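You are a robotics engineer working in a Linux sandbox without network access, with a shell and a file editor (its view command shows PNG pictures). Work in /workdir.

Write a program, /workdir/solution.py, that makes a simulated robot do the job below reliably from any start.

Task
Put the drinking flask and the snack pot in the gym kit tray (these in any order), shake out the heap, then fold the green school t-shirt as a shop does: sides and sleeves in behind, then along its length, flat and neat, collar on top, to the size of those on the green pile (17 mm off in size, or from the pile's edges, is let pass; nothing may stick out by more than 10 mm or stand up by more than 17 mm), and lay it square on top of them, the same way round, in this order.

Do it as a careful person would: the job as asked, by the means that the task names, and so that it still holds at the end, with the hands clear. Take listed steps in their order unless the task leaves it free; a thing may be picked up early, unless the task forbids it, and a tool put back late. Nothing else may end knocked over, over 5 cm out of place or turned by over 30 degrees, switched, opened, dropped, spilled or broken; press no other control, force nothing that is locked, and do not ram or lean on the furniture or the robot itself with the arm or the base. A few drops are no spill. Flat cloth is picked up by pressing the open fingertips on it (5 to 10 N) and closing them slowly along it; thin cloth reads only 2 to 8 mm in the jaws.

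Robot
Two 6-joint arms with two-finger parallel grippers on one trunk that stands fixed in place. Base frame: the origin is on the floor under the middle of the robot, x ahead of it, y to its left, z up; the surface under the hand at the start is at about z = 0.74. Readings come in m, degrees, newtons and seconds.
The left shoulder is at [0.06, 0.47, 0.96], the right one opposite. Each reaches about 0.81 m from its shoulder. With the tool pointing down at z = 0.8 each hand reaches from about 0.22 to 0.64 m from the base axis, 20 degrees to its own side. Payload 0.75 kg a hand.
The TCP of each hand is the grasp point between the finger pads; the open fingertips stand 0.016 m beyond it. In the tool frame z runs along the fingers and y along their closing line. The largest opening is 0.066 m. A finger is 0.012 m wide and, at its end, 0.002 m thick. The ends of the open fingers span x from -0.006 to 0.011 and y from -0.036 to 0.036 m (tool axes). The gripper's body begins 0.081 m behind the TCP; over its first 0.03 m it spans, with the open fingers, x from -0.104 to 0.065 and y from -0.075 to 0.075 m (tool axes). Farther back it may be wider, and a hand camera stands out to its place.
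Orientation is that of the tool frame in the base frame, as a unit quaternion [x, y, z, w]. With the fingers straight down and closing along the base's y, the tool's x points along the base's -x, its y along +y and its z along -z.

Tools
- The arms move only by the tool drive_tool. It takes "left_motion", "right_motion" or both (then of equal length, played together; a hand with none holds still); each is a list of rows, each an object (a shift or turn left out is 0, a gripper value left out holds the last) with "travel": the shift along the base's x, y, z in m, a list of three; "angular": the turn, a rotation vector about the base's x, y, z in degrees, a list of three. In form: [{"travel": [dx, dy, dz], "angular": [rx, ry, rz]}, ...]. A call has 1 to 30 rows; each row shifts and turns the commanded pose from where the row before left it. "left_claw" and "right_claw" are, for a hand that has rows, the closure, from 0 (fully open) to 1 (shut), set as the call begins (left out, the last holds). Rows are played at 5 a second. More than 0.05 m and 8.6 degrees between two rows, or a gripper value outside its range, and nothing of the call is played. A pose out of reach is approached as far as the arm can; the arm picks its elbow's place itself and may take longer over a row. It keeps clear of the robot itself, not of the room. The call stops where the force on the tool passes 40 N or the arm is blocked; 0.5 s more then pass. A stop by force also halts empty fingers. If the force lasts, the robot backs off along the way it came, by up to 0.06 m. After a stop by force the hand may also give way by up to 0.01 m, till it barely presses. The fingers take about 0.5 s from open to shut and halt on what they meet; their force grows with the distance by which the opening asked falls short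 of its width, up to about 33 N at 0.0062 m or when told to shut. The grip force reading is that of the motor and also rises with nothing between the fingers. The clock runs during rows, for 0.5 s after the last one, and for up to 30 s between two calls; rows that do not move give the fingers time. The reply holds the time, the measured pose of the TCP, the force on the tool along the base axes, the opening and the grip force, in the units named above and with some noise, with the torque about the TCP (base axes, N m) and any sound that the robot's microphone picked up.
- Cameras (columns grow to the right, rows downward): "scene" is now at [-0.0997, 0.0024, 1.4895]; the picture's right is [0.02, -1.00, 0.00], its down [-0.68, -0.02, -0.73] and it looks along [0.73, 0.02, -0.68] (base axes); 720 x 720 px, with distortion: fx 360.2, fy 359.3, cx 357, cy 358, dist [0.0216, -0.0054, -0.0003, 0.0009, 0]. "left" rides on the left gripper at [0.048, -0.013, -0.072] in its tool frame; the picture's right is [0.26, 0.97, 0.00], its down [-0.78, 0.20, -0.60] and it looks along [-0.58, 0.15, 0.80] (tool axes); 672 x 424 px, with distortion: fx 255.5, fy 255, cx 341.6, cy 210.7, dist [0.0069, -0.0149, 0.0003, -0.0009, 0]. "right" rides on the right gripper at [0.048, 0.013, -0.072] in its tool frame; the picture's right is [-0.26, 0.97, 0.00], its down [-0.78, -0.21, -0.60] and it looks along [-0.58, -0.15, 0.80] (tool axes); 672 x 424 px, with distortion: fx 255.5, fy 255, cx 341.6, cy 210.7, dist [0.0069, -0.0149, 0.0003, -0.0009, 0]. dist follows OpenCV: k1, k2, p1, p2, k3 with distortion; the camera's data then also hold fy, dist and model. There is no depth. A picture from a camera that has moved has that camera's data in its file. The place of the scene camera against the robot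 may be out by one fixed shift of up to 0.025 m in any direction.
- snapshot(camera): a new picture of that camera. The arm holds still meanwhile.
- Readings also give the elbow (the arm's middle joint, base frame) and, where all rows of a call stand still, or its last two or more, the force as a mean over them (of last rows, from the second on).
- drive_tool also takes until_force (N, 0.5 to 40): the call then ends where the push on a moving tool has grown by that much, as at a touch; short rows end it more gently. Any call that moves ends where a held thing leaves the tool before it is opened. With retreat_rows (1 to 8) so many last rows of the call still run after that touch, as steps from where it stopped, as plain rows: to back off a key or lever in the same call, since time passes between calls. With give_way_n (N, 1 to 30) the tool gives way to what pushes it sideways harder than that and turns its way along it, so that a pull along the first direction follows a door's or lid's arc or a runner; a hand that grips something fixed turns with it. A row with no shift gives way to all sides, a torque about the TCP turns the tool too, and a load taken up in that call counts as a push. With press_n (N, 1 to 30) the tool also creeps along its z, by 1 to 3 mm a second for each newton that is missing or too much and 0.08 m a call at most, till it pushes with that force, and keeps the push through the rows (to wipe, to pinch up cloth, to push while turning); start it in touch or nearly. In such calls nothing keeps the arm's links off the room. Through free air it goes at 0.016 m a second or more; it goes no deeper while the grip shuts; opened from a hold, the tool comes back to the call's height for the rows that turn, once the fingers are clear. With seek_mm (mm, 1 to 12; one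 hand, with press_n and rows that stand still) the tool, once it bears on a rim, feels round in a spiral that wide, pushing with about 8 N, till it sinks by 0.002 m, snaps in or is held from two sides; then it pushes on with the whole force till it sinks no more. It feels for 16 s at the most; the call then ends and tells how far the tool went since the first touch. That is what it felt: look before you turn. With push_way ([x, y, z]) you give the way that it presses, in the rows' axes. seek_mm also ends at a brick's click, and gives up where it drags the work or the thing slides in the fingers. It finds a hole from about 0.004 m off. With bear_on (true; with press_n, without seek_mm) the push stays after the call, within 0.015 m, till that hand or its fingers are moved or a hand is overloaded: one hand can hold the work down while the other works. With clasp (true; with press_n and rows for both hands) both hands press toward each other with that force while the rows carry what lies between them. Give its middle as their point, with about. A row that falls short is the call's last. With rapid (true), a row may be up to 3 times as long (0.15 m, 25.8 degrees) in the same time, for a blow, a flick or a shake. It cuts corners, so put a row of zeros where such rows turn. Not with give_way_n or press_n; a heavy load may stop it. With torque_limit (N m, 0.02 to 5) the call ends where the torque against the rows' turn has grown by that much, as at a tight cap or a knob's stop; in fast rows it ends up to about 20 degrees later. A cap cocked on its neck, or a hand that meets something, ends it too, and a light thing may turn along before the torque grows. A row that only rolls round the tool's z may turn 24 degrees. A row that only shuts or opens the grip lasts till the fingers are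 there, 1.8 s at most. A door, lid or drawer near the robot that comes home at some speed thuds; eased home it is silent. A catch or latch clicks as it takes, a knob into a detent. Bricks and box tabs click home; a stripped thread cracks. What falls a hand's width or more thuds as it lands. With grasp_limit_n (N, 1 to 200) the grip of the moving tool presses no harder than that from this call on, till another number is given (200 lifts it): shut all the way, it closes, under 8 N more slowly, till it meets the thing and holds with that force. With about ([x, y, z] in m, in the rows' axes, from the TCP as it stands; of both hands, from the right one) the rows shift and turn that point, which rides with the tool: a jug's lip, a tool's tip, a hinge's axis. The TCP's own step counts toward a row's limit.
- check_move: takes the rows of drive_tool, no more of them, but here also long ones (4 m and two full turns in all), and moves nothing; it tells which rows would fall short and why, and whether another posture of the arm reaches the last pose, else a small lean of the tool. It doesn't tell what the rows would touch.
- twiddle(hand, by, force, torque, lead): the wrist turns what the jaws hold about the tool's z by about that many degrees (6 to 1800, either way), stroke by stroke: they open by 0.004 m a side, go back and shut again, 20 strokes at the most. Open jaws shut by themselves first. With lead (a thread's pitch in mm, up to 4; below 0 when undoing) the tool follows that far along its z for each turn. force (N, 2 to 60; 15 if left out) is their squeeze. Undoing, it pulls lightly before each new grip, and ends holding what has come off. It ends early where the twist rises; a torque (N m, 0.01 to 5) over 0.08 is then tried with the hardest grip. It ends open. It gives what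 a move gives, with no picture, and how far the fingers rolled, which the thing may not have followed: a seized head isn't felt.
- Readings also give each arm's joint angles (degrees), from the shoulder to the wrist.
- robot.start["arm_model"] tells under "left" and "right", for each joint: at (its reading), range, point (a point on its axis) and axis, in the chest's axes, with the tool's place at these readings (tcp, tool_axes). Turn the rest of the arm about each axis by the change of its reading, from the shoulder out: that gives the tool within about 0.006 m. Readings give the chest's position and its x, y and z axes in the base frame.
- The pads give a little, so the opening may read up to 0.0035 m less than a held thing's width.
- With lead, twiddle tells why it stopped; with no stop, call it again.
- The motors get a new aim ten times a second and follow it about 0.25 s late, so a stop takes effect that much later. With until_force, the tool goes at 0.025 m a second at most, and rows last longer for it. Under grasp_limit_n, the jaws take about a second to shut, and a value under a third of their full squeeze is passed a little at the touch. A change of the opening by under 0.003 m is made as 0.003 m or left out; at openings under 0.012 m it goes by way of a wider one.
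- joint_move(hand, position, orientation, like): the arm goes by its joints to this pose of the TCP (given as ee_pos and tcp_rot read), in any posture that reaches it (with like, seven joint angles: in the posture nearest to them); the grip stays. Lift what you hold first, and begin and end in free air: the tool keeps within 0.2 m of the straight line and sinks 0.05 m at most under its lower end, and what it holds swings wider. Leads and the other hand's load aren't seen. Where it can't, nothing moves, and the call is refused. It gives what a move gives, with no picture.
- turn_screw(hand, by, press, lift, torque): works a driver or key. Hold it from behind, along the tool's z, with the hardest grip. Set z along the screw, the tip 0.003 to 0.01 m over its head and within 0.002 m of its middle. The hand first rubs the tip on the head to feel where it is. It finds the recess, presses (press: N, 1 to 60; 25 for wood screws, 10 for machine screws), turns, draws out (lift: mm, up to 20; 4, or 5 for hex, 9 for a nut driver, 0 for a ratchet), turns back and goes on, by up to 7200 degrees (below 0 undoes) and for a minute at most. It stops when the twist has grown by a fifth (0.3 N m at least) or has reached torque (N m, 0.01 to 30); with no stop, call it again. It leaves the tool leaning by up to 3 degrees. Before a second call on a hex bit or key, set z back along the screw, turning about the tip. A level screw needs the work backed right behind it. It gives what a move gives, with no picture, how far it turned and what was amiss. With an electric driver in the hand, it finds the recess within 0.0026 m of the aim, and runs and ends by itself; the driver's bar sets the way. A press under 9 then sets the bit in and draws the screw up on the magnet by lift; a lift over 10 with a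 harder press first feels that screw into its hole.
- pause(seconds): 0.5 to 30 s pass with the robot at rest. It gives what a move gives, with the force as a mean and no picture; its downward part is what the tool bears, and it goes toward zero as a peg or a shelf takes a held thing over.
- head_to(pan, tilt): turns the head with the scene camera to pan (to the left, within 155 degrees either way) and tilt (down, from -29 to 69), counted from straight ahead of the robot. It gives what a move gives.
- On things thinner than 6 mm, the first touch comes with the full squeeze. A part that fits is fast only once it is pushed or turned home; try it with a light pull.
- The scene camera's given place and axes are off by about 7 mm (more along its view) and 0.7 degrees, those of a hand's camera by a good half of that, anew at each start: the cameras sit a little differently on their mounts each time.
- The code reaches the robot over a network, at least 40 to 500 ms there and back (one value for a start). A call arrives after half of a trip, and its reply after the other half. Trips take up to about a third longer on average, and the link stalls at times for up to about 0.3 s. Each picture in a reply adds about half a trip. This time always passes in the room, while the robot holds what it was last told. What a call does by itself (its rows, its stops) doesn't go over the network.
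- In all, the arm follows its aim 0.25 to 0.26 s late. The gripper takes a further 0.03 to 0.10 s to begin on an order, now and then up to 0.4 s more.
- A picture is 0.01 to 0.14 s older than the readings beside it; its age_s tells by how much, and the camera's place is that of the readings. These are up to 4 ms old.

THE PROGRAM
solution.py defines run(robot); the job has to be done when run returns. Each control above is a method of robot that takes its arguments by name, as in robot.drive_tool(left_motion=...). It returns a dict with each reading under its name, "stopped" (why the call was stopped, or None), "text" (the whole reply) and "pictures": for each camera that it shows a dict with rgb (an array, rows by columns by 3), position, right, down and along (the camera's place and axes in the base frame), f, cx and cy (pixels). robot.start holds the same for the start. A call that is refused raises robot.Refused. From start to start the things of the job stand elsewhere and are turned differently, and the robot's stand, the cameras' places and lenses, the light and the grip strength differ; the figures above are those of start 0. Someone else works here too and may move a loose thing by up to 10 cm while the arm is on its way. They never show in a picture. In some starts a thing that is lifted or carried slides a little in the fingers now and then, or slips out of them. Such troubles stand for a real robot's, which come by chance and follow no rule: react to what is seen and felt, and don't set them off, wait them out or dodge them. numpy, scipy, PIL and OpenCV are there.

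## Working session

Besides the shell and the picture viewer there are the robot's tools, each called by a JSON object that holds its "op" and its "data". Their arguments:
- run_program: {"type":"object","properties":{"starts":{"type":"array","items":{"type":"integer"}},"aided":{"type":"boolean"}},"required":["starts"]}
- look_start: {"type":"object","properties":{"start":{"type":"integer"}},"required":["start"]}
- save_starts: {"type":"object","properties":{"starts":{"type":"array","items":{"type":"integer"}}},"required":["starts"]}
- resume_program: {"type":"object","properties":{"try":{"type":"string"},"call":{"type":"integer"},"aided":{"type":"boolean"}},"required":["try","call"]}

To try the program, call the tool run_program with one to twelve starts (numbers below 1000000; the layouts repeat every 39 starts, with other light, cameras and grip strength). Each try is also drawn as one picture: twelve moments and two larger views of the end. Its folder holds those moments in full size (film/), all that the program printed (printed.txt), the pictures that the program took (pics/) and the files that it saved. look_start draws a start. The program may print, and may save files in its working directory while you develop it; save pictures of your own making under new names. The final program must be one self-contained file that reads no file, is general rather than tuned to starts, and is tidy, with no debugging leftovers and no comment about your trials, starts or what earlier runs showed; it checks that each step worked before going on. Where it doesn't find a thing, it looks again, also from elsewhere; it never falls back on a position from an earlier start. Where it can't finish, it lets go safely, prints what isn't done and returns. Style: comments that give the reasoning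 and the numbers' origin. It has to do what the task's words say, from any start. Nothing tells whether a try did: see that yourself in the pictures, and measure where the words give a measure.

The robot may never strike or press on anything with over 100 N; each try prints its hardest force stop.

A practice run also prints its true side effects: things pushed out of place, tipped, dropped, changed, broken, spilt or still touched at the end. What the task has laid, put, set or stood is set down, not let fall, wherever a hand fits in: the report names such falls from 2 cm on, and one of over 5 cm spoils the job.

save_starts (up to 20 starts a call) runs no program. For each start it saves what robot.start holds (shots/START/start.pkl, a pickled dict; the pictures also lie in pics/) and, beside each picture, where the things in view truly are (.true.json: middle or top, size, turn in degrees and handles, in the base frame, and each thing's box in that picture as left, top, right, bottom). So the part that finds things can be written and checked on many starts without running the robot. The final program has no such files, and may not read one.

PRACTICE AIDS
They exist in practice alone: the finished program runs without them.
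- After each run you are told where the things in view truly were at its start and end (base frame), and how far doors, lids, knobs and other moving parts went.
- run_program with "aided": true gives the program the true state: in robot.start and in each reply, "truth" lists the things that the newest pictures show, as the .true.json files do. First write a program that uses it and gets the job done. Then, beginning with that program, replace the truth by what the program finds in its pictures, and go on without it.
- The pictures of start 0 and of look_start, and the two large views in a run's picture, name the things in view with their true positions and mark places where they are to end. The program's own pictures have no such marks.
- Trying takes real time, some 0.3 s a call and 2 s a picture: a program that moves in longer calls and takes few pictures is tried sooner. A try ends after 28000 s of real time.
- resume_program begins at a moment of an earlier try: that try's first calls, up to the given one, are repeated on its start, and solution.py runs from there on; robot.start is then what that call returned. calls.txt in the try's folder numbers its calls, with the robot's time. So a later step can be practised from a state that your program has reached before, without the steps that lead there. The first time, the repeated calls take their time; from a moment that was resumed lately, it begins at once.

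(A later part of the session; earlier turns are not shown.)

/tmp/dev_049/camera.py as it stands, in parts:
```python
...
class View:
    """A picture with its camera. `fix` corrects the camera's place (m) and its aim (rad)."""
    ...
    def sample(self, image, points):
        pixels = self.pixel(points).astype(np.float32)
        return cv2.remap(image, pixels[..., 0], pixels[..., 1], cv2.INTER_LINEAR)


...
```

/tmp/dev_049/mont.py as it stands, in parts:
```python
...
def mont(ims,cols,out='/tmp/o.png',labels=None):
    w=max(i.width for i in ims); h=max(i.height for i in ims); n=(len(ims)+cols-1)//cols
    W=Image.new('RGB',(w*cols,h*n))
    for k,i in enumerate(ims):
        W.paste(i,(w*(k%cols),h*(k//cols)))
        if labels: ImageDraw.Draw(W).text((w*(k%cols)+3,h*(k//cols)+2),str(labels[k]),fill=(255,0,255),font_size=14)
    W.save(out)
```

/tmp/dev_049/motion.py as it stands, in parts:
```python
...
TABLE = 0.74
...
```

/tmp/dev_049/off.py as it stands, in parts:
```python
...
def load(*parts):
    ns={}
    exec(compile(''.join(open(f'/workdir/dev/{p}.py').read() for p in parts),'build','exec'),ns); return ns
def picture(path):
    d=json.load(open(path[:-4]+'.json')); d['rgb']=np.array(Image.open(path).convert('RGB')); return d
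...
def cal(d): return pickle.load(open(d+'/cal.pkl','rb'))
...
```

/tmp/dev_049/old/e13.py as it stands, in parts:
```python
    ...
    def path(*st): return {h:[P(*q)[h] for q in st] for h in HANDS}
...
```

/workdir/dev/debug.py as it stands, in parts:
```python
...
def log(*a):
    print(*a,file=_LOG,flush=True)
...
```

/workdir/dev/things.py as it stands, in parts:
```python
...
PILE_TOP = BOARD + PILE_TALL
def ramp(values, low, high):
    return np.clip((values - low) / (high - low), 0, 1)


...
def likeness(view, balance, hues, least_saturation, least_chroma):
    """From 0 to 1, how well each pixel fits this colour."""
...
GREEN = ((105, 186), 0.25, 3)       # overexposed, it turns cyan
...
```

```bash
cd /workdir/dev; cat unfold.py things.py stow.py; cat /tmp/t/face.py; cat /tmp/t/ed.py; cat /tmp/t/dry7.py
```

```text
# ----------------------------------------------------------------------------------------------
# Shaking out the heap
# ----------------------------------------------------------------------------------------------
PACKET_WIDE, PACKET_LONG = 0.189, 0.229     # the shirts on the pile
FOLD_LINE = (0.077, 0.100)      # from the middle line to the pinches for a side fold, at hem and shoulder
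BY_EDGE = (0.135, 0.135)        # the same for pinches just inside the hem's corner and the shoulder's seam


def draw_out(bench):
    """The left hand lifts the shirt, shakes it and draws it across the table. What trails is the
    point farthest from the grip, so a corner of the hem or the end of a sleeve."""
    # The way is 0.1 m longer than the shirt, which pulls out a tip that has landed tucked under.
    start, end = np.array([0.28, -0.09]), np.array([0.62, 0.39])

    def over(share, height):
        return aloft("left", start + (end - start) * share, height)

    lift(bench, {"left": [over(0.2, 0.56)]})
    shake(bench, {"left": over(0.2, 0.56)}, times=2)
    carry(bench, {"left": [over(0, 0.53), over(0.15, 0.42), over(0.6, 0.14), over(1, 0.025)]}, speed=0.3)


def loose_ends(cloth):
    """The heap's corners that the left hand reaches, those that stick out farthest first."""
    # On its far side the heap's outline is that of its top, with bare table at the seeming place.
    corners = [point for point in cloth.corners(0.03)[0] if cloth.inwards(point)[0] > -0.6]
    corners.sort(key=lambda point: -np.linalg.norm(point - cloth.middle))
    return [point for point in corners + [cloth.nearest(SHOULDER["left"][:2])] if in_reach("left", point)]


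def take_both_ends(bench, cloth, tips):
    """The left hand draws the shirt out by the first of these tips, and the right one takes what trails."""
    # From a corner, the shirt trails by 0.48 m, or by down to 0.38 m if its end stays curled.
    for enough in (0.375, 0.34, 0.32, 0.30):
        tips = [point for point in tips if in_reach("left", point)]
        if not tips:
            raise Trouble("the shirt is out of reach")
        log('ONE', np.round(tips[0], 3))  #dbg
        take_hold(bench, {"left": tip_grip(cloth, tips[0])})
        draw_out(bench)
        cloth = see_shirt(bench)
        tips = cloth.tips(bench.spot("left"))
        lengths = np.linalg.norm(tips - bench.spot("left"), axis=1)
        log('strip', np.round(tips[:3], 3).tolist(), np.round(lengths[:3], 3))  #dbg
        ends = [point for point in tips[lengths > enough] if in_reach("right", point)]
        if ends:
            return take_hold(bench, {"right": tip_grip(cloth, ends[0])})
        let_go(bench, ["left"])
    raise Trouble("the heap does not come apart")


def lay_by_ends(bench):
    """Held by two points, the shirt is shaken and laid away from the robot, so that what hung lowest
    lies where both hands reach it."""
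    paths = abreast(hang_taut(bench, -0.14), LAY_NEAR)
    paths["left"][-1][0][1] -= 0.025    # slack, or it would spring away when one hand lets go
    spread(bench, paths)


def better_grip(bench, cloth):
    """Which hand is to take which part of the shirt next, and by what grip; None if the outline makes
    no sense. Held by its diagonal, the shirt lies doubled, and the shoulder above the held hem corner
    sticks out. Held by both sleeves, it lies open with the hem towards the robot."""
    left, right = bench.spot("left"), bench.spot("right")
    pose, misfit = cloth.pose_from_grips(left, right)
    held = dict(zip(HANDS, in_shirt(pose, [left, right])))
    log('found', round(misfit, 4), np.round(pose, 3), np.round(in_shirt(pose, [left, right]), 3).tolist())  #dbg
    low, high = sorted(HANDS, key=lambda hand: held[hand][0])
    if held[low][0] < 0.09:
        side = np.sign(held[low][1])
        hand, part, tip = high, "shoulder", on_shirt(pose, (0.382, BY_EDGE[1] * side))
        point, inwards = cloth.nearest(tip), unit(bench.spot(low) - tip)
        # If the other half reaches over the new line between the hands, it may stay hung over it.
        line = unit(held[high] - held[low])
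        shoulder, hem = (abs(wrap(bearing(spot - held[low]) - bearing(line)))
                         for spot in (in_shirt(pose, tip), CORNERS["hem", -side][0]))
        log('clear', round(shoulder - hem))  #dbg
        safe = shoulder > hem - 18      # degrees; the fit is good to 10, and a corner of 4 cm slips off
    else:
        tip, inner = on_shirt(pose, CORNERS["hem", np.sign(held["left"][1])])
        hand, part, point, inwards = "left", "hem", cloth.corner_near(tip, inner), unit(inner - tip)
        safe = point is not None and held[low][0] > 0.2
    if misfit > 0.011 or not safe or np.linalg.norm(point - tip) > 0.035 or not in_reach(hand, point):
        return None
    return hand, part, (point, inwards, bearing(inwards))


def shake_out(bench):
    """Ends with the shirt held along one side. Returns the hand at the hem and the one at the shoulder."""
    cloth = see_shirt(bench, 0.012)
    take_both_ends(bench, cloth, loose_ends(cloth))
    for attempt in range(7):
        lay_by_ends(bench)
        cloth = see_shirt(bench)
        better = better_grip(bench, cloth)
        if better is None:
            # Whatever the hands hold, the part that hung lowest is a true corner to start from.
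            lowest = cloth.tips((bench.spot("left") + bench.spot("right")) / 2 + (0.3, 0))
            log('AGAIN')  #dbg
            let_go(bench, HANDS)
            bench.park(["right"])
            take_both_ends(bench, cloth, lowest)
            continue
        hand, part, grip = better
        log('NEXT', hand, part, np.round(grip[0], 3))  #dbg
        let_go(bench, [hand])
        take_hold(bench, {hand: grip})
        if part == "shoulder":
            return OTHER[hand], hand
    raise Trouble("the shirt does not fall open")




# ----------------------------------------------------------------------------------------------
# Finding the solid things
# ----------------------------------------------------------------------------------------------
TABLE_X, TABLE_Y = (0.215, 0.90), (-0.42, 0.52)         # where the middle of a thing can lie
BOARD = 0.006                                           # the board that all but the heap stand on
POT_LONG, POT_WIDE, POT_TALL = 0.064, 0.050, 0.033
FLASK_WIDE, FLASK_TALL, FLASK_BLUE = 0.043, 0.103, 0.068   # blue up to its white cap
TRAY_LONG, TRAY_WIDE, TRAY_TALL, TRAY_FLOOR = 0.150, 0.130, 0.030, 0.004
PILE_LONG, PILE_WIDE, PILE_TALL = 0.214, 0.176, 0.042
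PILE_TOP = BOARD + PILE_TALL


def ramp(values, low, high):
    return np.clip((values - low) / (high - low), 0, 1)


def colours(view, balance):
    """Hue (degrees), saturation and brightness, after the table's grey has been made neutral."""
    rgb = cv2.GaussianBlur(view.rgb.astype(np.float32), (0, 0), 0.6) * np.float32(balance.mean() / balance)
    return np.moveaxis(cv2.cvtColor(rgb + 3, cv2.COLOR_RGB2HSV), -1, 0)


def table_grey(view):
    """The median colour of the pale, bare table."""
    x, y = np.meshgrid(np.linspace(0.25, 0.85, 40), np.linspace(-0.12, 0.48, 40))
    rgb = view.sample(view.rgb, np.stack([x, y, np.full_like(x, TABLE)], -1)).reshape(-1, 3).astype(float)
    bare = rgb.min(1) > np.maximum(0.7 * rgb.max(1), 50)
    return np.median(rgb[bare] if bare.any() else rgb, axis=0)


def bleached(balance):
    """Whether the light is so strong that the table comes out plain white."""
    return balance.min() > 250


def likeness(view, balance, hues, least_saturation, least_chroma):
    """From 0 to 1, how well each pixel fits this colour."""
    hue, saturation, brightness = colours(view, balance)
    hue = hue - 10 * ramp(brightness, 220, 255)     # overexposed, the warm colours turn yellower,
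    saturation = saturation * (1 + 1.5 * ramp(brightness, 250, 257) * bleached(balance))    # and all pale
    off = np.abs(wrap(hue - sum(hues) / 2)) - (hues[1] - hues[0]) / 2
    return (ramp(-off, -4, 4) * ramp(saturation, least_saturation - 0.08, least_saturation + 0.08)
            * ramp(saturation * brightness, least_chroma * 0.8, least_chroma * 1.2)).astype(np.float32)


# Hues, least saturation and least chroma, each about halfway between the thing and the board.
BLUE, ORANGE, YELLOW = ((198, 250), 0.42, 15), ((-5, 25), 0.25, 66), ((28, 70), 0.25, 70)
GREEN = ((105, 186), 0.25, 3)       # overexposed, it turns cyan


def box(long, wide, low, high, radius=0.0):
    return np.array([[*(np.sign(way(angle)) * (long / 2 - radius, wide / 2 - radius) + way(angle) * radius), z]
                     for angle in range(15, 360, 30) for z in (low, high)])


def placed(shape, pose):
    """The points of a shape at the pose (x, y, yaw in degrees), standing on the board."""
    return Rotation.from_euler("z", pose[2], degrees=True).apply(shape) + at(pose, BOARD)


ROUND = np.array([way(angle) * FLASK_WIDE / 2 for angle in range(0, 360, 20)])
SHAPES = {
    "pot": (ORANGE, box(POT_LONG, POT_WIDE, POT_TALL - 0.006, POT_TALL)),
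    "flask": (BLUE, np.array([[*rim, z] for rim in ROUND for z in (0, FLASK_BLUE)])),
    "tray": (YELLOW, box(TRAY_LONG, TRAY_WIDE, 0, TRAY_TALL, 0.015)),
    "pile": (GREEN, np.array([[x, y * side, z] for side in (1, -1) for z in (0.012, PILE_TALL - 0.002)
                              for x, y in ((0.102, 0.05), (0.085, 0.088), (-0.092, 0.084), (-0.105, 0.04))])),
}


def outline_fit(view, like, shape, pose, margin):
    """The colour's step across the shape's outline, `margin` pixels to either side, from 0 to 1."""
    hull = cv2.convexHull(view.pixel(placed(shape, pose)).astype(np.float32))[:, 0].astype(float)
    edges = np.roll(hull, -1, 0) - hull
    lengths = np.linalg.norm(edges, axis=1) + 1e-9
    normals = np.c_[edges[:, 1], -edges[:, 0]] / lengths[:, None]
    spots = hull[:, None] + edges[:, None] * ((np.arange(16) + 0.5) / 16)[:, None]
    offsets = np.array([-1, -0.5, 0.5, 1])
    points = spots + normals[:, None] * offsets[:, None, None, None] * margin
    seen = ndimage.map_coordinates(like, [points[..., 1], points[..., 0]], order=1).mean(2)
    return -np.sign(offsets) @ seen @ lengths / lengths.sum() / 2


def locate(view, balance, name, near, within):
    """The best pose (x, y, yaw) of the named thing around `near`, and how well it fits."""
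    colour, shape = SHAPES[name]
    like = likeness(view, balance, *colour)
    cell = 0.004
    x, y = np.meshgrid(np.arange(*TABLE_X, cell), np.arange(*TABLE_Y, cell), indexing="ij")
    plan = view.sample(like, np.stack([x, y, np.full_like(x, TABLE + BOARD + shape[:, 2].mean())], -1))
    # Patches of the thing's size that are full of its colour, with little of it around.
    size = max(int(np.ptp(shape[:, 1]) / cell), 3)
    fill = ndimage.uniform_filter(plan, size) - 0.5 * ndimage.uniform_filter(plan, 2 * size)
    fill[np.hypot(x - near[0], y - near[1]) > within] = -1
    peaks = np.argwhere(fill == ndimage.maximum_filter(fill, size // 2))
    spots = [(x[i, j], y[i, j]) for i, j in sorted(peaks, key=lambda peak: -fill[tuple(peak)])[:3]]
    per_metre = view.focal[0] / np.linalg.norm(at(spots[0], 0) - view.place)
    yaws = (0,) if name == "flask" else range(-75, 91, 15)
    poses = [np.array([spot[0] + ahead, spot[1], yaw])
             for spot in spots for yaw in yaws for ahead in (-0.012, 0, 0.012)]
    for margin in (0.012, 0.004):
        def misfit(pose):
            # Past the table's edge, the wooden floor would pass for orange.
            return -outline_fit(view, like, shape, pose, margin * per_metre) * (pose[1] > TABLE_Y[0])
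        fits = [optimize.minimize(misfit, pose, method="Nelder-Mead", options={
            "initial_simplex": np.vstack([pose, pose + np.diag([margin / 2, margin / 2, 4])]),
            "xatol": 0.05, "fatol": 3e-4, "maxfev": 120}) for pose in sorted(poses, key=misfit)[:4]]
        poses = [fit.x for fit in fits]
    best = min(fits, key=lambda fit: fit.fun)
    return np.array([*best.x[:2], wrap(best.x[2], 180)]), -best.fun


# ----------------------------------------------------------------------------------------------
# The flask and the pot go in the tray
# ----------------------------------------------------------------------------------------------
# For each thing: its width in the jaws, the height of the grip, the height of its colour's top, how far
# it can slide down in the fingers and still be held, and its place in the tray (ahead, left). So
# staggered, the two leave room for the open fingers and neither hides the other from the head. The
# flask is held above its middle, where it hangs upright even if it turns between the pads.
STOWED = {"pot": (POT_WIDE, 0.024, POT_TALL, 0.022, (-0.028, -0.013)),
          "flask": (FLASK_WIDE, 0.071, FLASK_BLUE, 0.048, (0.039, 0.029))}
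STOW_LEAN = 22          # lifts the far side of the gripper's body over the flask
OVER_ALL = 0.15         # fingertips this high clear the flask and hide nothing below from the head
RISING_LAG = 0.017      # a rising arm comes to rest about this much below its command
GLIMPSED = 0.15         # least outline fit of a thing that is tipped or half hidden


def turned(offset, yaw):
    return offset[0] * way(yaw) + offset[1] * way(yaw + 90)


def in_tray(pose, tray):
    ahead, left = turned(pose[:2] - tray[:2], -tray[2])
    return abs(ahead) < TRAY_LONG / 2 and abs(left) < TRAY_WIDE / 2


def stow(bench, hand="right"):
    """Ends only when both are seen in the tray, with the hand away."""
    for attempt in range(8):
        bench.park()
        view = bench.look()
        tray = bench.find("tray", view)
        poses = {name: bench.find(name, view, least=GLIMPSED) for name in STOWED}
        left_out = [name for name in STOWED if not in_tray(poses[name], tray)]
        if not left_out:
            return
        for name in left_out:
            taken = take(bench, hand, name, poses[name])
            if taken:
                set_down(bench, hand, name, *taken)
            back = bench.tip(hand) - bench.turn(hand).apply(UP) * 0.08
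            bench.go({hand: [(back, None), (at(back, OVER_ALL + RISING_LAG), None)]}, claw=None if taken else 0)
            if not taken:
                break
    raise Trouble("the flask and the pot are not both in the tray")


def take(bench, hand, name, pose):
    """Grips the thing and returns its pose and the tray's, or None. Both are looked for once more
    from above the thing, as someone may have moved them."""
    width, grip_height, top, _, _ = STOWED[name]
    for attempt in range(4):
        yaw = outwards(hand, pose) if name == "flask" else pose[2]
        turn = within_reach(hand, at(pose, 0.06), tool(yaw, STOW_LEAN))
        if turn is None:
            raise Trouble(f"the {name} is out of reach")
        along, across = turn.apply(UP), turn.apply((0, 1, 0))
        tip = at(pose, BOARD + grip_height) + along * TCP_TO_TIP
        above = tip + along * (TABLE + OVER_ALL - tip[2]) / along[2]
        bench.go({hand: [(above, turn)]}, claw=0)
        view = bench.look()
        before, pose, tray = pose, bench.find(name, view, least=GLIMPSED), bench.find("tray", view)
        if (np.linalg.norm(pose[:2] - before[:2]) < 0.012 and np.allclose(bench.aim[hand][0], above)
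                and (name == "flask" or abs(wrap(pose[2] - yaw, 180)) < 10)):
            break
    else:
        return None
    tip[:2] += pose[:2] - before[:2]
    # The fingers pass the thing by 8 mm a side, so the hand's camera lines them up from just above it.
    close = tip + along * (TABLE + BOARD + top + 0.018 - tip[2]) / along[2]
    if bench.move({hand: [(close - bench.lag(hand) * (1, 1, 0), None)]}, speed=0.15):
        return None
    seen = bench.see_from_hand(SHAPES[name][0], at(pose, BOARD + top - (0.02 if name == "flask" else 0)))
    if seen is None:
        return None
    tip += across * ((seen - tip) @ across)
    aside = across * ((tip - bench.tip(hand)) @ across)
    stop = bench.move({hand: [(bench.aim[hand][0] + aside, None), (tip - bench.lag(hand) * (1, 1, 0), None)]}, speed=0.08)
    off = bench.tip(hand) - tip
    if stop or off[2] > 0.012 or abs(off @ across) > 0.008:       # a finger has landed on it
        return None
    bench.grip([hand], 0, rows=6)
    return (pose, tray) if abs(bench.opening(hand) - width) < 0.007 else None


def set_down(bench, hand, name, pose, tray):
    """Carries the held thing over the wall, high enough even if it slides, and stands it in its place."""
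    width, _, top, slide, place = STOWED[name]
    gripped, turn, lift = bench.tip(hand), bench.aim[hand][1], TRAY_TALL + slide + 0.005

    def lost(path, speed=0.12):
        """After any other stop it is still held, and has to be set down before the fingers open."""
        return bench.move({hand: path}, speed=speed) and bench.opening(hand) < width - 0.02

    if lost([(gripped + UP * (lift + RISING_LAG), None)]):
        return
    high = gripped[2] + lift - bench.lag(hand)[2]
    for attempt in range(3):
        if name == "pot":
            turn = Rotation.from_euler("z", tray[2] - yaw_of(turn), degrees=True) * turn
        spot = tray[:2] + turned(place, tray[2]) + gripped[:2] - pose[:2]
        if lost([(np.r_[bench.aim[hand][0][:2], high], None), (np.r_[spot, high], turn)]):
            return
        # The hand hides much of the tray now, so only a clear sight of it elsewhere counts.
        seen, fit = locate(bench.look(), bench.balance, "tray", tray, 0.13)
        if fit < FOUND or np.linalg.norm(seen[:2] - tray[:2]) < 0.012:
            break
        tray = seen
    # How low it hangs is not known, so it goes down by feel from where it could first touch.
    if lost([(np.r_[spot, gripped[2] + TRAY_FLOOR + slide], None)], 0.08):
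        return
    for attempt in range(5):
        before = bench.tip(hand)[2]
        bench.press([hand], 3, rows=8)
        if before - bench.tip(hand)[2] < 0.004 or bench.tip(hand)[2] < gripped[2] + TRAY_FLOOR + 0.002:
            break
    bench.grip([hand], width + 0.013)
import sys,re,glob,os; sys.path.insert(0,'/workdir/dev')
from off import *
ns=load('motion','camera','things','bench','stow','cloth'); ns['log']=print
globals().update({k:ns[k] for k in ns if not k.startswith('__')})
ims=[];Ls=[]
for d in sorted(glob.glob('/workdir/runs/051_*')+glob.glob('/workdir/runs/046_*')):
    c=cal(d); L=open(d+'/log.txt').read().split('\n'); P={p['file']:p for p in pickle.load(open(d+'/pics.pkl','rb'))}; o=[]
    for i,l in enumerate(L):
        if l.startswith('FLAT'):
            j=max(k for k in range(i) if L[k].startswith('SAG')); f=L[j-1].split()[1]; r=P[f]['reply']
            tip={h:np.array(r[h+'_ee_pos'])+c[1][h]+Rotation.from_quat(r[h+'_tcp_rot']).apply(UP)*0.016 for h in HANDS}
            v=View(picture(f'{d}/pics/{f}'),c[0])
            share,drop=np.meshgrid(np.linspace(-0.1,1.1,200),np.arange(-0.05,0.4,0.002))
            sheet=tip['right']+(tip['left']-tip['right'])*share[...,None]-UP*drop[...,None]
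            g=v.sample(likeness(v,c[2],*GREEN),sheet); rgb=v.sample(v.rgb,sheet)
            n=printed(g,rgb).sum(); o.append((l.split()[1][0],int(l.split()[-1]),int(n)))
            ims.append(Image.fromarray(rgb[:,::-1]).resize((150,168))); Ls.append('%s %s %d'%(d.split('start')[1],l.split()[1][0],n))
    print(d[-12:],o)
mont(ims,10,'/tmp/p.png',Ls)
def sub(f,a,b,n=1):
    f='/workdir/dev/'+f; s=open(f).read(); assert s.count(a)>=1,(f,a); open(f,'w').write(s.replace(a,b) if n==0 else s.replace(a,b,n))
def between(f,a,b,new):
    f='/workdir/dev/'+f; s=open(f).read(); i=s.index(a); j=s.index(b,i) if b else len(s); open(f,'w').write(s[:i]+new+s[j:])
exec(open('/tmp/t/dry2.py').read().split("def endgame")[0])
def synth2(poly):
    c=synth(poly); c.view=None; c.print=np.zeros((1400,2)); return c
def strip(sense,start,after):
    b=fresh()
    seq=[rect(start,0.425,0.182),rect(after,0.42,0.182)]+[rect((0.67,0.03,180),0.42,0.182)]*(abs(after[1]-0.03)>0.03)
    def see(bench,h=0):
        return synth2(seq.pop(0) if seq else rect((after[0]-0.05,after[1],after[2]),0.33,0.182))
    S_.see_shirt=see; c0=b.reply['clock']
    fold_length(b,*turn_strip(b,'left' if sense>0 else 'right')); b.park()
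    return 't=%.0f'%(b.reply['clock']-c0)
def endgame(pile,packet=(0.44,0.035,0),dyaw=0):
    b=fresh(pile); state={'p':np.array(pile,float)}
    S_.see_shirt=lambda bench,h=0: synth2(rect(packet,0.229,0.195))
    pp=S_._pp if hasattr(S_,'_pp') else S_.push_pile; S_._pp=pp
    def push(bench,aside): pp(bench,aside); state['p']=state['p']+np.r_[way(state['p'][2]+90)*aside,0]+(-0.005,0,dyaw)
    S_.push_pile=push
    b.find=lambda *a,**k: state['p'].copy()
    S_.see_pile=lambda bench,h:(None,np.r_[on_shirt(state['p'],(-0.011,0)),state['p'][2]])
    S_.see_sun=lambda v,near,h: near if h<0.04 else on_shirt(grips_pose(b),(0.076,0.005))
    c0=b.reply['clock']
    lay_on_pile(b); d=b.pile_drawn; push_pile_back(b)
    return 'drawn %.3f left %.3f  t=%.0f'%(d,b.pile_drawn,b.reply['clock']-c0)
if __name__=='__main__':
    for sense,start in ((1,(0.35,-0.125,85)),(-1,(0.412,0.289,-97.5))):
        for after in ((0.675,0.035,180),(0.655,0.02,186),(0.69,0.058,174),(0.69,0.058,187),(0.66,0.002,173),(0.69,0.09,190),(0.6,-0.06,165)):
            attempt((sense,after),lambda:strip(sense,start,after))
    for x,y,yaw,dy in [(0.38,-0.31,0,0),(0.392,-0.332,6,8),(0.392,-0.332,-5,-8),(0.367,-0.295,6,8),(0.367,-0.332,-5,-8),(0.367,-0.295,-5,0),(0.40,-0.40,0,0),(0.45,-0.3,0,0),(0.34,-0.25,10,0)]:
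        attempt((x,y,yaw,dy),lambda:endgame((x,y,yaw),dyaw=dy))
    for pk in [(0.42,0.06,-9),(0.42,0.01,9),(0.47,0.06,9),(0.47,0.01,-9)]:
        attempt(pk,lambda:endgame((0.38,-0.31,0),pk))
```

```bash
cd /workdir/runs; for s in 25 26; do echo == $s; grep -n 'push_pile\|TROUBLE\|locate pile\|BACK' 051_start$s/log.txt | cut -c1-220 | head -40; done
```

```text
== 25
51:  locate pile [ 0.374 -0.308  1.644] q=0.59 err [-7.  7.]
176:  locate pile [ 0.374 -0.308  1.62 ] q=0.60 err [-7.  7.]
177:[1979|243.1] push_pile    R [ 0.376 -0.428  0.759] e=[-1  5  4] l=26 F=[2 0 4] w=65.9
179:[1990|248.8] push_pile    R [ 0.378 -0.386  0.759] e=[0 0 0] l=26 F=[1 0 0] w=65.9 stopped in row 12 (right hand): the force on the tool passed its limit at 40 N (the readings are from after the stop); the commanded 
180:TROUBLE a move was stopped: stopped in row 12 (right hand): the force on the tool passed its limit at 40 N (the readings are from after the stop); the commanded pose is now the measured one
== 26
73:  locate pile [ 0.382 -0.306  3.599] q=0.59 err [-0. -2.]
161:TROUBLE the right hand cannot reach [ 0.695 -0.068  0.772]
167:  locate pile [ 0.382 -0.307  4.007] q=0.59 err [-0. -3.]
293:  locate pile [ 0.381 -0.306  2.611] q=0.59 err [-1. -1.]
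294:[3462|449.9] push_pile    R [ 0.387 -0.431  0.759] e=[ 0 -1  4] l=26 F=[ 3 -1  3] w=66.0
296:[3471|456.7] push_pile    R [ 0.376 -0.316  0.756] e=[-5 -3 -2] l=26 F=[-6 -3  3] w=66.0
297:[3475|460.0] push_pile    R [ 0.328 -0.518  0.952] e=[-2  2 -8] l=2 F=[ 0  0 -6] w=66.0
299:  locate pile [ 0.384 -0.234  1.369] q=0.71 err [-2. -3.]
300:[3480|463.8] push_pile    R [ 0.385 -0.359  0.755] e=[-2  0  0] l=26 F=[2 0 4] w=66.0
302:[3488|469.4] push_pile    R [ 0.377 -0.317  0.762] e=[-9 -3 -1] l=26 F=[-6 -2  5] w=66.0
303:[3491|472.7] push_pile    R [ 0.326 -0.516  0.953] e=[-4  4 -7] l=2 F=[-1  0 -6] w=66.0
305:  locate pile [ 0.384 -0.234  1.509] q=0.72 err [-2. -4.]
306:[3497|476.4] push_pile    R [ 0.384 -0.358  0.755] e=[-3  0  0] l=26 F=[2 1 3] w=66.0
308:[3506|482.1] push_pile    R [ 0.376 -0.316  0.762] e=[-10  -2  -1] l=26 F=[-7 -3  4] w=66.0
309:[3510|485.4] push_pile    R [ 0.324 -0.517  0.953] e=[-6  3 -7] l=2 F=[ 1  0 -7] w=66.0
311:  locate pile [ 0.385 -0.233  1.185] q=0.72 err [-2. -4.]
312:[3516|489.2] push_pile    R [ 0.386 -0.356  0.76 ] e=[-2  1  5] l=26 F=[2 0 3] w=66.0
314:[3523|494.8] push_pile    R [ 0.378 -0.315  0.763] e=[-9 -2  0] l=26 F=[-7 -3  5] w=66.0
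315:[3527|498.1] push_pile    R [ 0.323 -0.514  0.954] e=[-7  6 -6] l=2 F=[ 1  0 -5] w=66.0
317:  locate pile [ 0.385 -0.232  1.336] q=0.73 err [-2. -4.]
318:TROUBLE the pile does not slide
```

```bash
cd /tmp/t; cat dry2.py | head -80; cat sides.py; cat edges.py
```

```text
exec(open('/tmp/t/dry.py').read())
import itertools, time, traceback
S_=solution
def fresh(pile=(0.38,-0.31,0)):
    F=fake.Fake(); b=Bench(F); b.calibrate(); b.park(); b.pile=np.array(pile,float); return b
def rect(pose,L,W): return on_shirt(np.array(pose,float),[(0,W/2),(L,W/2),(L,-W/2),(0,-W/2)])
def attempt(name,f):
    t=time.time()
    try: r=f(); print('ok ',name,r if r is not None else '','%.0fs'%(time.time()-t))
    except Trouble as e: print('TRB',name,e, [x.name for x in traceback.extract_tb(e.__traceback__)][1:6])
    except Exception as e: print('ERR',name); traceback.print_exc()
def endgame(pile,packet=(0.50,0.0,180)):
    b=fresh(pile); state={'p':np.array(pile,float)}
    S_.see_shirt=lambda bench,h=0: synth(rect(packet,0.232,0.195))
    pp=S_._pp if hasattr(S_,'_pp') else S_.push_pile; S_._pp=pp
    def push(bench,aside): pp(bench,aside); state['p']=state['p']+np.r_[way(state['p'][2]+90)*aside,0]
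    S_.push_pile=push
    b.find=lambda *a,**k: state['p'].copy()
    S_.locate=lambda *a:(state['p'].copy(),0.8)
    S_.see_hanging=lambda bench,drops,sh,v=None:np.array([0.6 if drops[0]<0.1 else 0])
    S_.see_pile=lambda bench:(None,state['p'][:2].copy())
    c0=b.reply['clock']
    draw_pile_near(b); d=b.pile_drawn; lay_on_pile(b); push_pile_back(b)
    return 'drawn %.3f left %.3f  t=%.0f'%(d,b.pile_drawn,b.reply['clock']-c0)
if __name__=='__main__':
    for x,y,yaw in [(0.38,-0.31,0),(0.392,-0.332,6),(0.392,-0.332,-5),(0.367,-0.295,6),(0.367,-0.332,-5),(0.367,-0.295,-5),(0.392,-0.295,6),(0.40,-0.40,0),(0.45,-0.3,0),(0.33,-0.25,10)]:
        attempt((x,y,yaw),lambda:endgame((x,y,yaw)))
    for pk in [(0.47,0.03,172),(0.47,-0.03,188),(0.53,0.03,188),(0.53,-0.03,172)]:
        attempt(pk,lambda:endgame((0.38,-0.31,0),pk))
import sys,re,glob,os; sys.path.insert(0,'/workdir/dev')
from off import *
ns=load('motion','camera','things','bench','stow','cloth'); ns['log']=lambda *a:0
globals().update({k:ns[k] for k in ns if not k.startswith('__')})
ims=[];Ls=[]
for d in sorted(sum((glob.glob('/workdir/runs/%03d_*'%int(r)) for r in sys.argv[1:]),[])):
    c=cal(d); L=open(d+'/log.txt').read(); m=re.findall(r'pic (\d+_scene.png)[^\n]*\n(?:  sun[^\n]*\n)?PACKET',L)
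    if not m: continue
    f=m[0]; pile=pickle.load(open(d+'/pile.pkl','rb')); v=View(picture(f'{d}/pics/{f}'),c[0])
    cl=Cloth(v,c[2],pile,0.012); pose,length,w=cl.oblong(0)
    st=np.linspace(0.03,length-0.035,12); S=cl.sides(pose,st)
    res=S-np.polyval(np.polyfit(st,S,1)[:,None,:],st[:,None]) if 0 else S-np.c_[st,st*0+1]@np.polyfit(st,S,1)
    print(d[-11:],np.round(res[:,0].min()*-1000),np.round(res[:,1].max()*1000),np.round(S.T*1000).astype(int).tolist())
    im,dr,to=plan(ns,v,x=(0.41,0.73),y=(-0.11,0.2),px=0.001,h=0.012,grid=0)
    P={p['file']:p for p in pickle.load(open(d+'/pics.pkl','rb'))}
    for t in P[f]['truth'] or []:
        if t['name']=='green school t-shirt':
            for k,q in enumerate(t['own_corners']+[t['neck']]):
                u,w=to(q); dr.ellipse((u-2,w-2,u+2,w+2),outline=(255,255,255)); dr.text((u+4,w),'HHSSN'[k]+'%d'%round((q[2]-.74)*1000),fill=(255,255,255))
    ims.append(im); Ls.append(d.split('/')[-1])
mont(ims,5,'/tmp/p.png',Ls)
"""edges.py RUN [starts]: true errors of the laid shirt in the frames of both pile shirts (mm, + = beyond the pile's edge)"""
import sys,glob,pickle,numpy as np,math
np.set_printoptions(suppress=True,linewidth=170)
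for d in sorted(glob.glob('/workdir/runs/%03d_start*'%int(sys.argv[1]))):
    try: T=pickle.load(open(d+'/pics.pkl','rb'))[-1]['truth']
    except Exception: continue
    s=[t for t in T if t['name']=='green school t-shirt']; P=sorted([t for t in T if t['name']=='folded green t-shirt'],key=lambda t:-t['centre'][2])
    if not s or s[0]['centre'][2]<0.785 or not P: continue
    s=s[0]; o=d.split('start')[1].ljust(4)
    for p in P:
        a=math.radians(p['yaw']+90); R=np.array([[math.cos(a),-math.sin(a)],[math.sin(a),math.cos(a)]]); f=lambda q:(np.array(q)[...,:2]-p['centre'][:2])@R*1000
        c=f(s['corners']); n=f(s['neck']); near=c[c[:,0]<0]; far=c[c[:,0]>0]; near=near[np.argsort(-near[:,1])]; far=far[np.argsort(-far[:,1])]
        o+=' near %3.0f %3.0f neck+16 %3.0f left %3.0f %3.0f right %3.0f %3.0f'%(*(-near[:,0]-114.5),n[0]+16-114.5,near[0,1]-94.5,far[0,1]-94.5,-near[1,1]-94.5,-far[1,1]-94.5)
        if p is P[0]: o+=' sh %3.0f %3.0f L %3.0f W %3.0f top %2.0f own %3.0f |'%(*far[:,0],n[0]+16-near[:,0].min(),np.ptp(c[:,1]),(s['top_z']-0.788)*1000,np.abs(f(s['own_corners'])[:,1]).max())
    print(o)
```

```bash
cd /workdir/runs; sed -n 176,184p 051_start25/log.txt | cut -c1-400; echo; sed -n 293,297p 051_start26/log.txt | cut -c1-300; for s in 7 16 24 27 28 29; do echo == $s; grep -A4 'push_pile' 051_start$s/log.txt | grep 'push_pile\|press' | cut -c1-130 | head -8; done
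```

```text
  locate pile [ 0.374 -0.308  1.62 ] q=0.60 err [-7.  7.]
[1979|243.1] push_pile    R [ 0.376 -0.428  0.759] e=[-1  5  4] l=26 F=[2 0 4] w=65.9
[1984|245.8] press        R [ 0.375 -0.427  0.748] e=[-2  5 -7] l=26 F=[-1 -1  7] w=65.7
[1990|248.8] push_pile    R [ 0.378 -0.386  0.759] e=[0 0 0] l=26 F=[1 0 0] w=65.9 stopped in row 12 (right hand): the force on the tool passed its limit at 40 N (the readings are from after the stop); the commanded pose is now the measured one
TROUBLE a move was stopped: stopped in row 12 (right hand): the force on the tool passed its limit at 40 N (the readings are from after the stop); the commanded pose is now the measured one
[1995|252.5] park         R [ 0.329 -0.421  0.955] e=[-1 -1 -5] l=2 F=[ 0  0 -6] w=65.9
[1998|254.4] lay_aside    L [0.327 0.4   0.806] e=[-1  0 11] l=6 F=[2 0 2] w=16.1
[2000|255.8] grip         L [0.327 0.4   0.803] e=[-1  0  9] l=7 F=[2 0 5] w=30.1
[2003|257.6] park         L [0.327 0.401 0.962] e=[-3  1  2] l=1 F=[-3  0 -4] w=65.9 R [ 0.33  -0.421  0.956] e=[ 0 -1 -4] l=2 F=[-1  0 -5] w=65.9

  locate pile [ 0.381 -0.306  2.611] q=0.59 err [-1. -1.]
[3462|449.9] push_pile    R [ 0.387 -0.431  0.759] e=[ 0 -1  4] l=26 F=[ 3 -1  3] w=66.0
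[3466|452.7] press        R [ 0.387 -0.43   0.748] e=[ 0  0 -7] l=26 F=[-1 -2  9] w=65.6
[3471|456.7] push_pile    R [ 0.376 -0.316  0.756] e=[-5 -3 -2] l=26 F=[-6 -3  3] w=66.0
[3475|460.0] push_pile    R [ 0.328 -0.518  0.952] e=[-2  2 -8] l=2 F=[ 0  0 -6] w=66.0
== 7
[3595|424.5] push_pile    R [ 0.367 -0.415  0.764] e=[ 0 -2  9] l=26 F=[ 2 -1  4] w=66.0
[3597|427.1] press        R [ 0.367 -0.415  0.752] e=[-1 -1 -3] l=26 F=[ 1 -1  5] w=66.0
[3601|430.7] push_pile    R [ 0.374 -0.327  0.764] e=[  4 -14   2] l=26 F=[-5 -8 12] w=66.0
[3604|433.7] push_pile    R [ 0.328 -0.519  0.953] e=[-2  1 -7] l=2 F=[ 2  0 -6] w=66.0
[3760|467.8] push_pile    R [ 0.357 -0.103  0.747] e=[-5 -6 -8] l=25 F=[ 6 10 -4] w=65.7
[3762|470.4] press        R [ 0.358 -0.101  0.737] e=[ -4  -4 -18] l=25 F=[-3 -4  4] w=65.7
[3780|474.0] push_pile    R [ 0.36  -0.193  0.747] e=[-7 -4 -6] l=25 F=[ 6  9 -6] w=65.7
[3789|477.6] push_pile    R [ 0.327 -0.522  0.958] e=[-3 -2 -2] l=2 F=[ 2 -2 -5] w=65.7
== 16
[1626|204.5] push_pile    R [ 0.371 -0.435  0.764] e=[-4 -4  9] l=26 F=[ 2 -1  3] w=66.0
[1629|207.1] press        R [ 0.37  -0.435  0.753] e=[-5 -4 -2] l=26 F=[1 0 4] w=66.0
[1638|210.9] push_pile    R [ 0.371 -0.325  0.765] e=[ -5 -12   2] l=26 F=[-5 -6  7] w=66.0
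[1643|214.0] push_pile    R [ 0.322 -0.521  0.953] e=[-8 -1 -7] l=2 F=[ 2  0 -6] w=66.0
[1970|249.8] push_pile    R [ 0.375 -0.103  0.759] e=[-5 -4  4] l=25 F=[2 2 3] w=65.6
[1987|252.4] press        R [ 0.374 -0.104  0.74 ] e=[ -5  -4 -15] l=24 F=[2 3 4] w=65.6
[2035|256.2] push_pile    R [ 0.365 -0.21   0.749] e=[-10  -4  -8] l=26 F=[ 8 11 -6] w=65.6
[2051|259.6] push_pile    R [ 0.327 -0.523  0.958] e=[-3 -3 -2] l=1 F=[ 8 -1  0] w=65.6
== 24
[2021|210.9] push_pile    R [ 0.382 -0.449  0.763] e=[-1 -3  8] l=26 F=[1 0 4] w=65.8
[2025|213.6] press        R [ 0.381 -0.449  0.75 ] e=[-2 -3 -5] l=26 F=[ 0 -1  4] w=65.8
[2034|217.9] push_pile    R [ 0.369 -0.318  0.757] e=[-6 -5 -3] l=26 F=[ 0 -1 -2] w=65.8
[2043|220.9] push_pile    R [ 0.327 -0.521  0.955] e=[-3 -1 -5] l=2 F=[ 1  1 -6] w=65.8
[2346|256.5] push_pile    R [ 0.339 -0.105  0.762] e=[-1 -4  7] l=24 F=[2 1 2] w=66.0
[2350|259.1] press        R [ 0.339 -0.106  0.743] e=[ -1  -5 -12] l=24 F=[0 1 4] w=66.0
[2401|263.4] push_pile    R [ 0.36  -0.225  0.752] e=[-7 -4 -7] l=25 F=[ 7 10 -6] w=66.0
[2417|266.8] push_pile    R [ 0.329 -0.522  0.957] e=[-1 -2 -3] l=2 F=[ 5 -1 -4] w=66.0
== 27
[1629|198.0] push_pile    R [ 0.389 -0.418  0.762] e=[1 2 7] l=25 F=[ 2 -2  3] w=66.0
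[1635|200.7] press        R [ 0.389 -0.417  0.751] e=[ 0  2 -4] l=25 F=[-3 -1  9] w=65.5
[1650|204.5] push_pile    R [ 0.393 -0.327  0.763] e=[  6 -14   2] l=25 F=[ -5 -12  14] w=66.0
[1658|207.7] push_pile    R [ 0.328 -0.516  0.952] e=[-2  4 -8] l=1 F=[ 1  0 -6] w=66.0
[2015|247.0] push_pile    R [ 0.371 -0.1    0.752] e=[-2  2 -3] l=25 F=[5 7 0] w=65.8
[2019|249.8] press        R [ 0.372 -0.1    0.74 ] e=[ -1   2 -15] l=25 F=[-1  1  9] w=65.8
[2049|253.6] push_pile    R [ 0.375 -0.192  0.745] e=[ -5   2 -11] l=26 F=[ 8 12 -5] w=65.8
[2066|257.3] push_pile    R [ 0.332 -0.518  0.956] e=[ 2  2 -4] l=1 F=[ 5 -1 -2] w=65.8
== 28
[1605|200.3] push_pile    R [ 0.372 -0.438  0.765] e=[-2 -2 10] l=26 F=[ 2 -1  4] w=65.5
[1608|202.9] press        R [ 0.37  -0.437  0.752] e=[-4 -2 -3] l=26 F=[-1  0  4] w=65.5
[1617|206.9] push_pile    R [ 0.377 -0.327  0.765] e=[ -2 -13   2] l=26 F=[-6 -8 11] w=65.5
[1624|209.9] push_pile    R [ 0.325 -0.519  0.954] e=[-5  1 -6] l=2 F=[ 1  0 -6] w=65.5
[1631|213.1] push_pile    R [ 0.373 -0.36   0.758] e=[-3 -1  3] l=26 F=[2 0 4] w=65.5
[1637|215.7] press        R [ 0.373 -0.36   0.752] e=[-3 -1 -3] l=26 F=[-1  0  4] w=65.2
[1643|218.3] push_pile    R [ 0.372 -0.32   0.764] e=[-6 -6  2] l=26 F=[-6 -5  6] w=65.5
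[1648|221.2] push_pile    R [ 0.324 -0.519  0.956] e=[-6  1 -4] l=2 F=[ 1  0 -6] w=65.5
== 29
[1666|189.8] push_pile    R [ 0.376 -0.426  0.76 ] e=[-1  0  5] l=26 F=[ 2 -1  4] w=65.3
[1670|192.5] press        R [ 0.375 -0.425  0.748] e=[-2  1 -7] l=26 F=[ 1 -2  5] w=65.3
[1679|196.3] push_pile    R [ 0.376 -0.327  0.761] e=[  4 -13   4] l=26 F=[-4 -9 11] w=65.3
[1686|199.4] push_pile    R [ 0.326 -0.518  0.954] e=[-4  2 -6] l=2 F=[ 1  0 -6] w=65.3
[2039|236.2] push_pile    R [ 0.348 -0.095  0.752] e=[-6 -2 -3] l=25 F=[ 5  9 -2] w=66.0
[2042|238.8] press        R [ 0.349 -0.095  0.739] e=[ -5  -2 -16] l=24 F=[0 0 5] w=65.8
[2082|242.9] push_pile    R [ 0.353 -0.202  0.749] e=[-9 -1 -6] l=25 F=[ 7 12 -6] w=66.0
[2098|246.3] push_pile    R [ 0.325 -0.519  0.959] e=[-5  1 -1] l=1 F=[ 3  0 -4] w=66.0
```

```bash
cd /tmp/t; python3 edges.py 51; python3 edges.py 50; python3 edges.py 49; cd /workdir/runs; grep -h 'HEM\|PACKET\|^END .below\|^END below\|STEER\|CHECK' 051_start{7,16,24,27,28,29}/log.txt | cut -c1-200
```

```text
16   near  -1 -10 neck+16   1 left  -9  16 right  -5  -3 sh  69 100 L 229 W 202 top 33 own  98 | near  11   5 neck+16 -12 left   3  25 right -17 -11
23   near -71 -57 neck+16  41 left  12  25 right  -0  -7 sh 102 145 L 213 W 214 top 35 own  44 | near -48 -30 neck+16  16 left  13  24 right  -2  -4
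24   near  -9  -1 neck+16   7 left  -4   9 right -10   7 sh  92  98 L 235 W 205 top 32 own  77 | near  11  20 neck+16 -14 left  -7   6 right  -6  11
27   near  -5  -9 neck+16   2 left  -9   1 right  -2  -8 sh  82 102 L 226 W 188 top 33 own  76 | near  13   2 neck+16 -13 left -12   4 right   2 -12
28   near -10 -12 neck+16  15 left  -6  10 right  -4   6 sh  79 108 L 234 W 205 top 32 own  78 | near  -2   2 neck+16   3 left   4  13 right -13   4
29   near   5   0 neck+16  -8 left  -2   9 right  -8   4 sh  72  87 L 226 W 202 top 30 own  76 | near  22   8 neck+16 -20 left  -4  16 right  -6  -4
40   near   4 -18 neck+16 -13 left -16  21 right  -6 -22 sh  62  91 L 221 W 204 top 47 own  57 | near  24 -10 neck+16 -28 left -19  30 right  -4 -34
7    near  -5 -16 neck+16   4 left  -3   5 right  -7  -0 sh  94  89 L 228 W 193 top 32 own  29 | near  15  -5 neck+16 -12 left  -6  12 right  -4  -8
46   near   3   2 neck+16   4 left  -4   6 right   2   4 sh  85  97 L 236 W 199 top 33 own  79 | near  22   8 neck+16 -10 left -12  13 right   9  -4
46   near -24  -2 neck+16   5 left  13  -8 right -11  15 sh 103  70 L 232 W 217 top 33 own  63 | near   4  12 neck+16 -15 left   7  -1 right  -4  10
HEM [0.647 0.03  3.326] half 0.078
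HEM [0.638 0.028 4.319] half 0.082
PACKET [0.466 0.009 6.312] 0.223 [0.189 0.188 0.188 0.19  0.191 0.192 0.193] sun [-0.102  0.001] 1427
PACKET [0.467 0.009 6.322] 0.223 [0.19  0.189 0.188 0.189 0.191 0.191 0.193] sun [-0.102  0.001] 1416
END below [ 0.357 -0.218  4.025] goal [ 0.357 -0.217  4.025] end [ 0.287 -0.225  4.244] half 0.081 skew 0.2
STEER -0.0294 -0.0056 0.3
STEER 0.001 0.0002 1.5
CHECK print 1387 [0.002 0.005] 3.9 beyond [-0.022 -0.004 -0.013 -0.005]
HEM [ 0.63   0.013 -4.773] half 0.079
PACKET [ 0.468  0.039 -7.245] 0.219 [0.189 0.19  0.192 0.196 0.198 0.192 0.196] sun [-0.108 -0.007] 1021
PACKET [ 0.468  0.039 -7.397] 0.219 [0.189 0.19  0.192 0.196 0.198 0.19  0.196] sun [-0.107 -0.005] 988
END below [ 0.362 -0.221 -2.587] goal [ 0.36  -0.226 -2.587] end [ 0.295 -0.219 -3.1  ] half 0.083 skew -0.5
STEER -0.024 -0.0006 2.6
STEER -0.008 -0.0009 0.3
STEER -0.002 0.0004 0.2
CHECK print 1121 [-0.003  0.006] 2.6 beyond [-0.019  0.003 -0.011  0.001]
HEM [ 0.638  0.026 -2.358] half 0.085
PACKET [ 0.471  0.043 -3.443] 0.221 [0.19  0.192 0.194 0.197 0.197 0.198 0.201] sun [-0.1   -0.008] 1222
PACKET [ 0.471  0.043 -3.415] 0.221 [0.19  0.192 0.194 0.197 0.197 0.198 0.201] sun [-0.101 -0.008] 1224
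END below [ 0.355 -0.223 11.422] goal [ 0.356 -0.231 11.422] end [ 0.287 -0.237 10.984] half 0.082 skew -0.4
STEER -0.0349 0.0081 0.9
STEER 0.0012 -0.0002 1.1
CHECK print 1296 [0.003 0.001] -0.9 beyond [-0.024 -0.003 -0.012  0.008]
HEM [ 0.639  0.019 -3.606] half 0.08
PACKET [ 0.47   0.039 -4.785] 0.226 [0.188 0.189 0.191 0.192 0.187 0.187 0.187] sun [-0.104 -0.006] 1295
PACKET [ 0.471  0.039 -4.94 ] 0.226 [0.187 0.19  0.191 0.192 0.187 0.187 0.187] sun [-0.105 -0.006] 1296
END below [ 0.37  -0.223  5.584] goal [ 0.372 -0.229  5.584] end [ 0.299 -0.233  6.308] half 0.078 skew 0.7
STEER -0.0309 0.002 2.0
STEER 0.001 -0.0001 -0.7
CHECK print 1230 [ 0.001 -0.002] -1.2 beyond [-0.017 -0.008 -0.012 -0.002]
HEM [ 0.635  0.03  -1.472] half 0.086
PACKET [0.461 0.033 0.339] 0.227 [0.196 0.202 0.202 0.204 0.202 0.206 0.208] sun [-0.113 -0.015] 1326
PACKET [0.461 0.034 0.177] 0.227 [0.196 0.2   0.202 0.204 0.202 0.206 0.208] sun [-0.113 -0.015] 1322
END below [ 0.378 -0.224 -5.713] goal [ 0.378 -0.239 -5.713] end [ 0.306 -0.221 -6.317] half 0.087 skew -0.6
STEER -0.025 -0.0005 -1.1
STEER -0.0008 -0.0011 -0.0
CHECK print 1373 [0.003 0.004] 7.1 beyond [-0.014 -0.002 -0.008  0.001]
HEM [0.635 0.03  2.158] half 0.082
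PACKET [0.469 0.022 3.366] 0.205 [0.191 0.19  0.19  0.192 0.191 0.191 0.195] sun [-0.099 -0.011] 1251
PACKET [0.469 0.022 3.576] 0.205 [0.191 0.19  0.19  0.191 0.191 0.189 0.195] sun [-0.099 -0.011] 1234
END below [ 0.349 -0.214  6.053] goal [ 0.341 -0.226  6.053] end [ 0.288 -0.22   5.854] half 0.082 skew -0.2
STEER -0.043 -0.0076 2.1
STEER -0.0022 -0.0018 0.8
CHECK print 1293 [0.004 0.003] 0.0 beyond [-0.034 -0.006 -0.012 -0.005]
```

```bash
cd /workdir/runs; for s in 23 40 16; do echo == $s; grep -B3 -A0 'STEER' 051_start$s/log.txt | grep -v 'pic ' | cut -c1-200 | head -14; done
```

```text
== 23
== 40
[2154|268.1] lay_on_pile  L [ 0.316 -0.138  0.794] e=[  3   4 -18] l=21 F=[ 10 -20  -2] w=3.2 R [ 0.323 -0.3    0.811] e=[-3  3 -1] l=22 F=[ 8  3 -4] w=6.6
  sun 0.77
STEER -0.0409 0.0019 2.1
[2184|270.5] lay_on_pile  L [ 0.27  -0.142  0.801] e=[  0   4 -23] l=20 F=[  8 -22  -4] w=3.2 R [ 0.287 -0.304  0.807] e=[-1  2  1] l=22 F=[ 6  3 -3] w=6.6
  sun 0.79
STEER 0.0028 -0.0038 -1.7
[2209|272.1] lay_on_pile  L [ 0.271 -0.143  0.805] e=[ -4   5 -22] l=20 F=[ 0  0 -5] w=3.2 R [ 0.288 -0.304  0.807] e=[0 3 2] l=23 F=[ 6  1 -1] w=6.6
  sun 0.72
STEER 0.0018 -0.0037 -1.8
== 16
[1871|231.9] lay_on_pile  L [ 0.325 -0.139  0.801] e=[  1   3 -11] l=23 F=[-5  9  0] w=3.1 R [ 0.307 -0.311  0.813] e=[-7 -2  1] l=22 F=[ 8  3 -5] w=2.2
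  sun 0.76
STEER -0.024 -0.0006 2.6
[1891|233.3] lay_on_pile  L [ 0.299 -0.142  0.797] e=[  3   6 -19] l=21 F=[-2  3 -3] w=3.1 R [ 0.289 -0.312  0.805] e=[-6 -3  1] l=22 F=[ 8  3 -4] w=2.2
  sun 0.74
STEER -0.008 -0.0009 0.3
[1912|234.4] lay_on_pile  L [ 0.291 -0.143  0.798] e=[  4   7 -26] l=20 F=[  8 -17  -4] w=3.1 R [ 0.281 -0.312  0.805] e=[-6 -3  1] l=22 F=[ 8  3 -4] w=2.2
  sun 0.68
STEER -0.002 0.0004 0.2
```

```bash
cd /tmp/t; cat > sunocc.py <<'E'
import sys,re,glob,os; sys.path.insert(0,'/workdir/dev')
from off import *
ns=load('motion','camera','things','bench','stow','cloth'); ns['log']=lambda *a:0
globals().update({k:ns[k] for k in ns if not k.startswith('__')})
ims=[];Ls=[]
def sun2(view,balance,near,height):
    def patch(reach):
        ahead, aside = np.arange(-0.024 - reach, 0.0365 + reach, 0.001), np.arange(-0.036 - reach, 0.0365 + reach, 0.001)
        return np.stack(np.meshgrid(ahead, aside, indexing="ij"), -1)
    disc, around = ramp(-np.linalg.norm(patch(0), axis=2), -0.028, -0.024), patch(0.04) + near
    G=np.dstack([around, np.full(around.shape[:2], TABLE + height)])
    rgb=view.sample(view.rgb,G); g=view.sample(likeness(view,balance,*GREEN),G)
    return rgb,g
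for d in sorted(glob.glob('/workdir/runs/051_*')):
    c=cal(d); L=open(d+'/log.txt').read(); m=re.findall(r'pic (\d+_scene.png)[^\n]*\n  sun ([\d.]+)\nSTEER',L)
    gl=re.findall(r'goal \[([^\]]*)\]',L)
    if not m: continue
    goal=np.array(gl[-1].split(),float)
    for f,q in (m[0],m[-1]):
        v=View(picture(f'{d}/pics/{f}'),c[0]); rgb,g=sun2(v,c[2],goal[:2]+(0.01,0),PILE_TOP+0.025)
        ims+= [Image.fromarray(rgb[::-1,::-1]).resize((230,210)),Image.fromarray((g[::-1,::-1]*255).astype(np.uint8)).convert('RGB').resize((230,210))]; Ls+=['%s %s'%(d.split('start')[1],q),'']
mont(ims,8,'/tmp/p.png',Ls)
E
python3 sunocc.py
```

```text
(no output)
```

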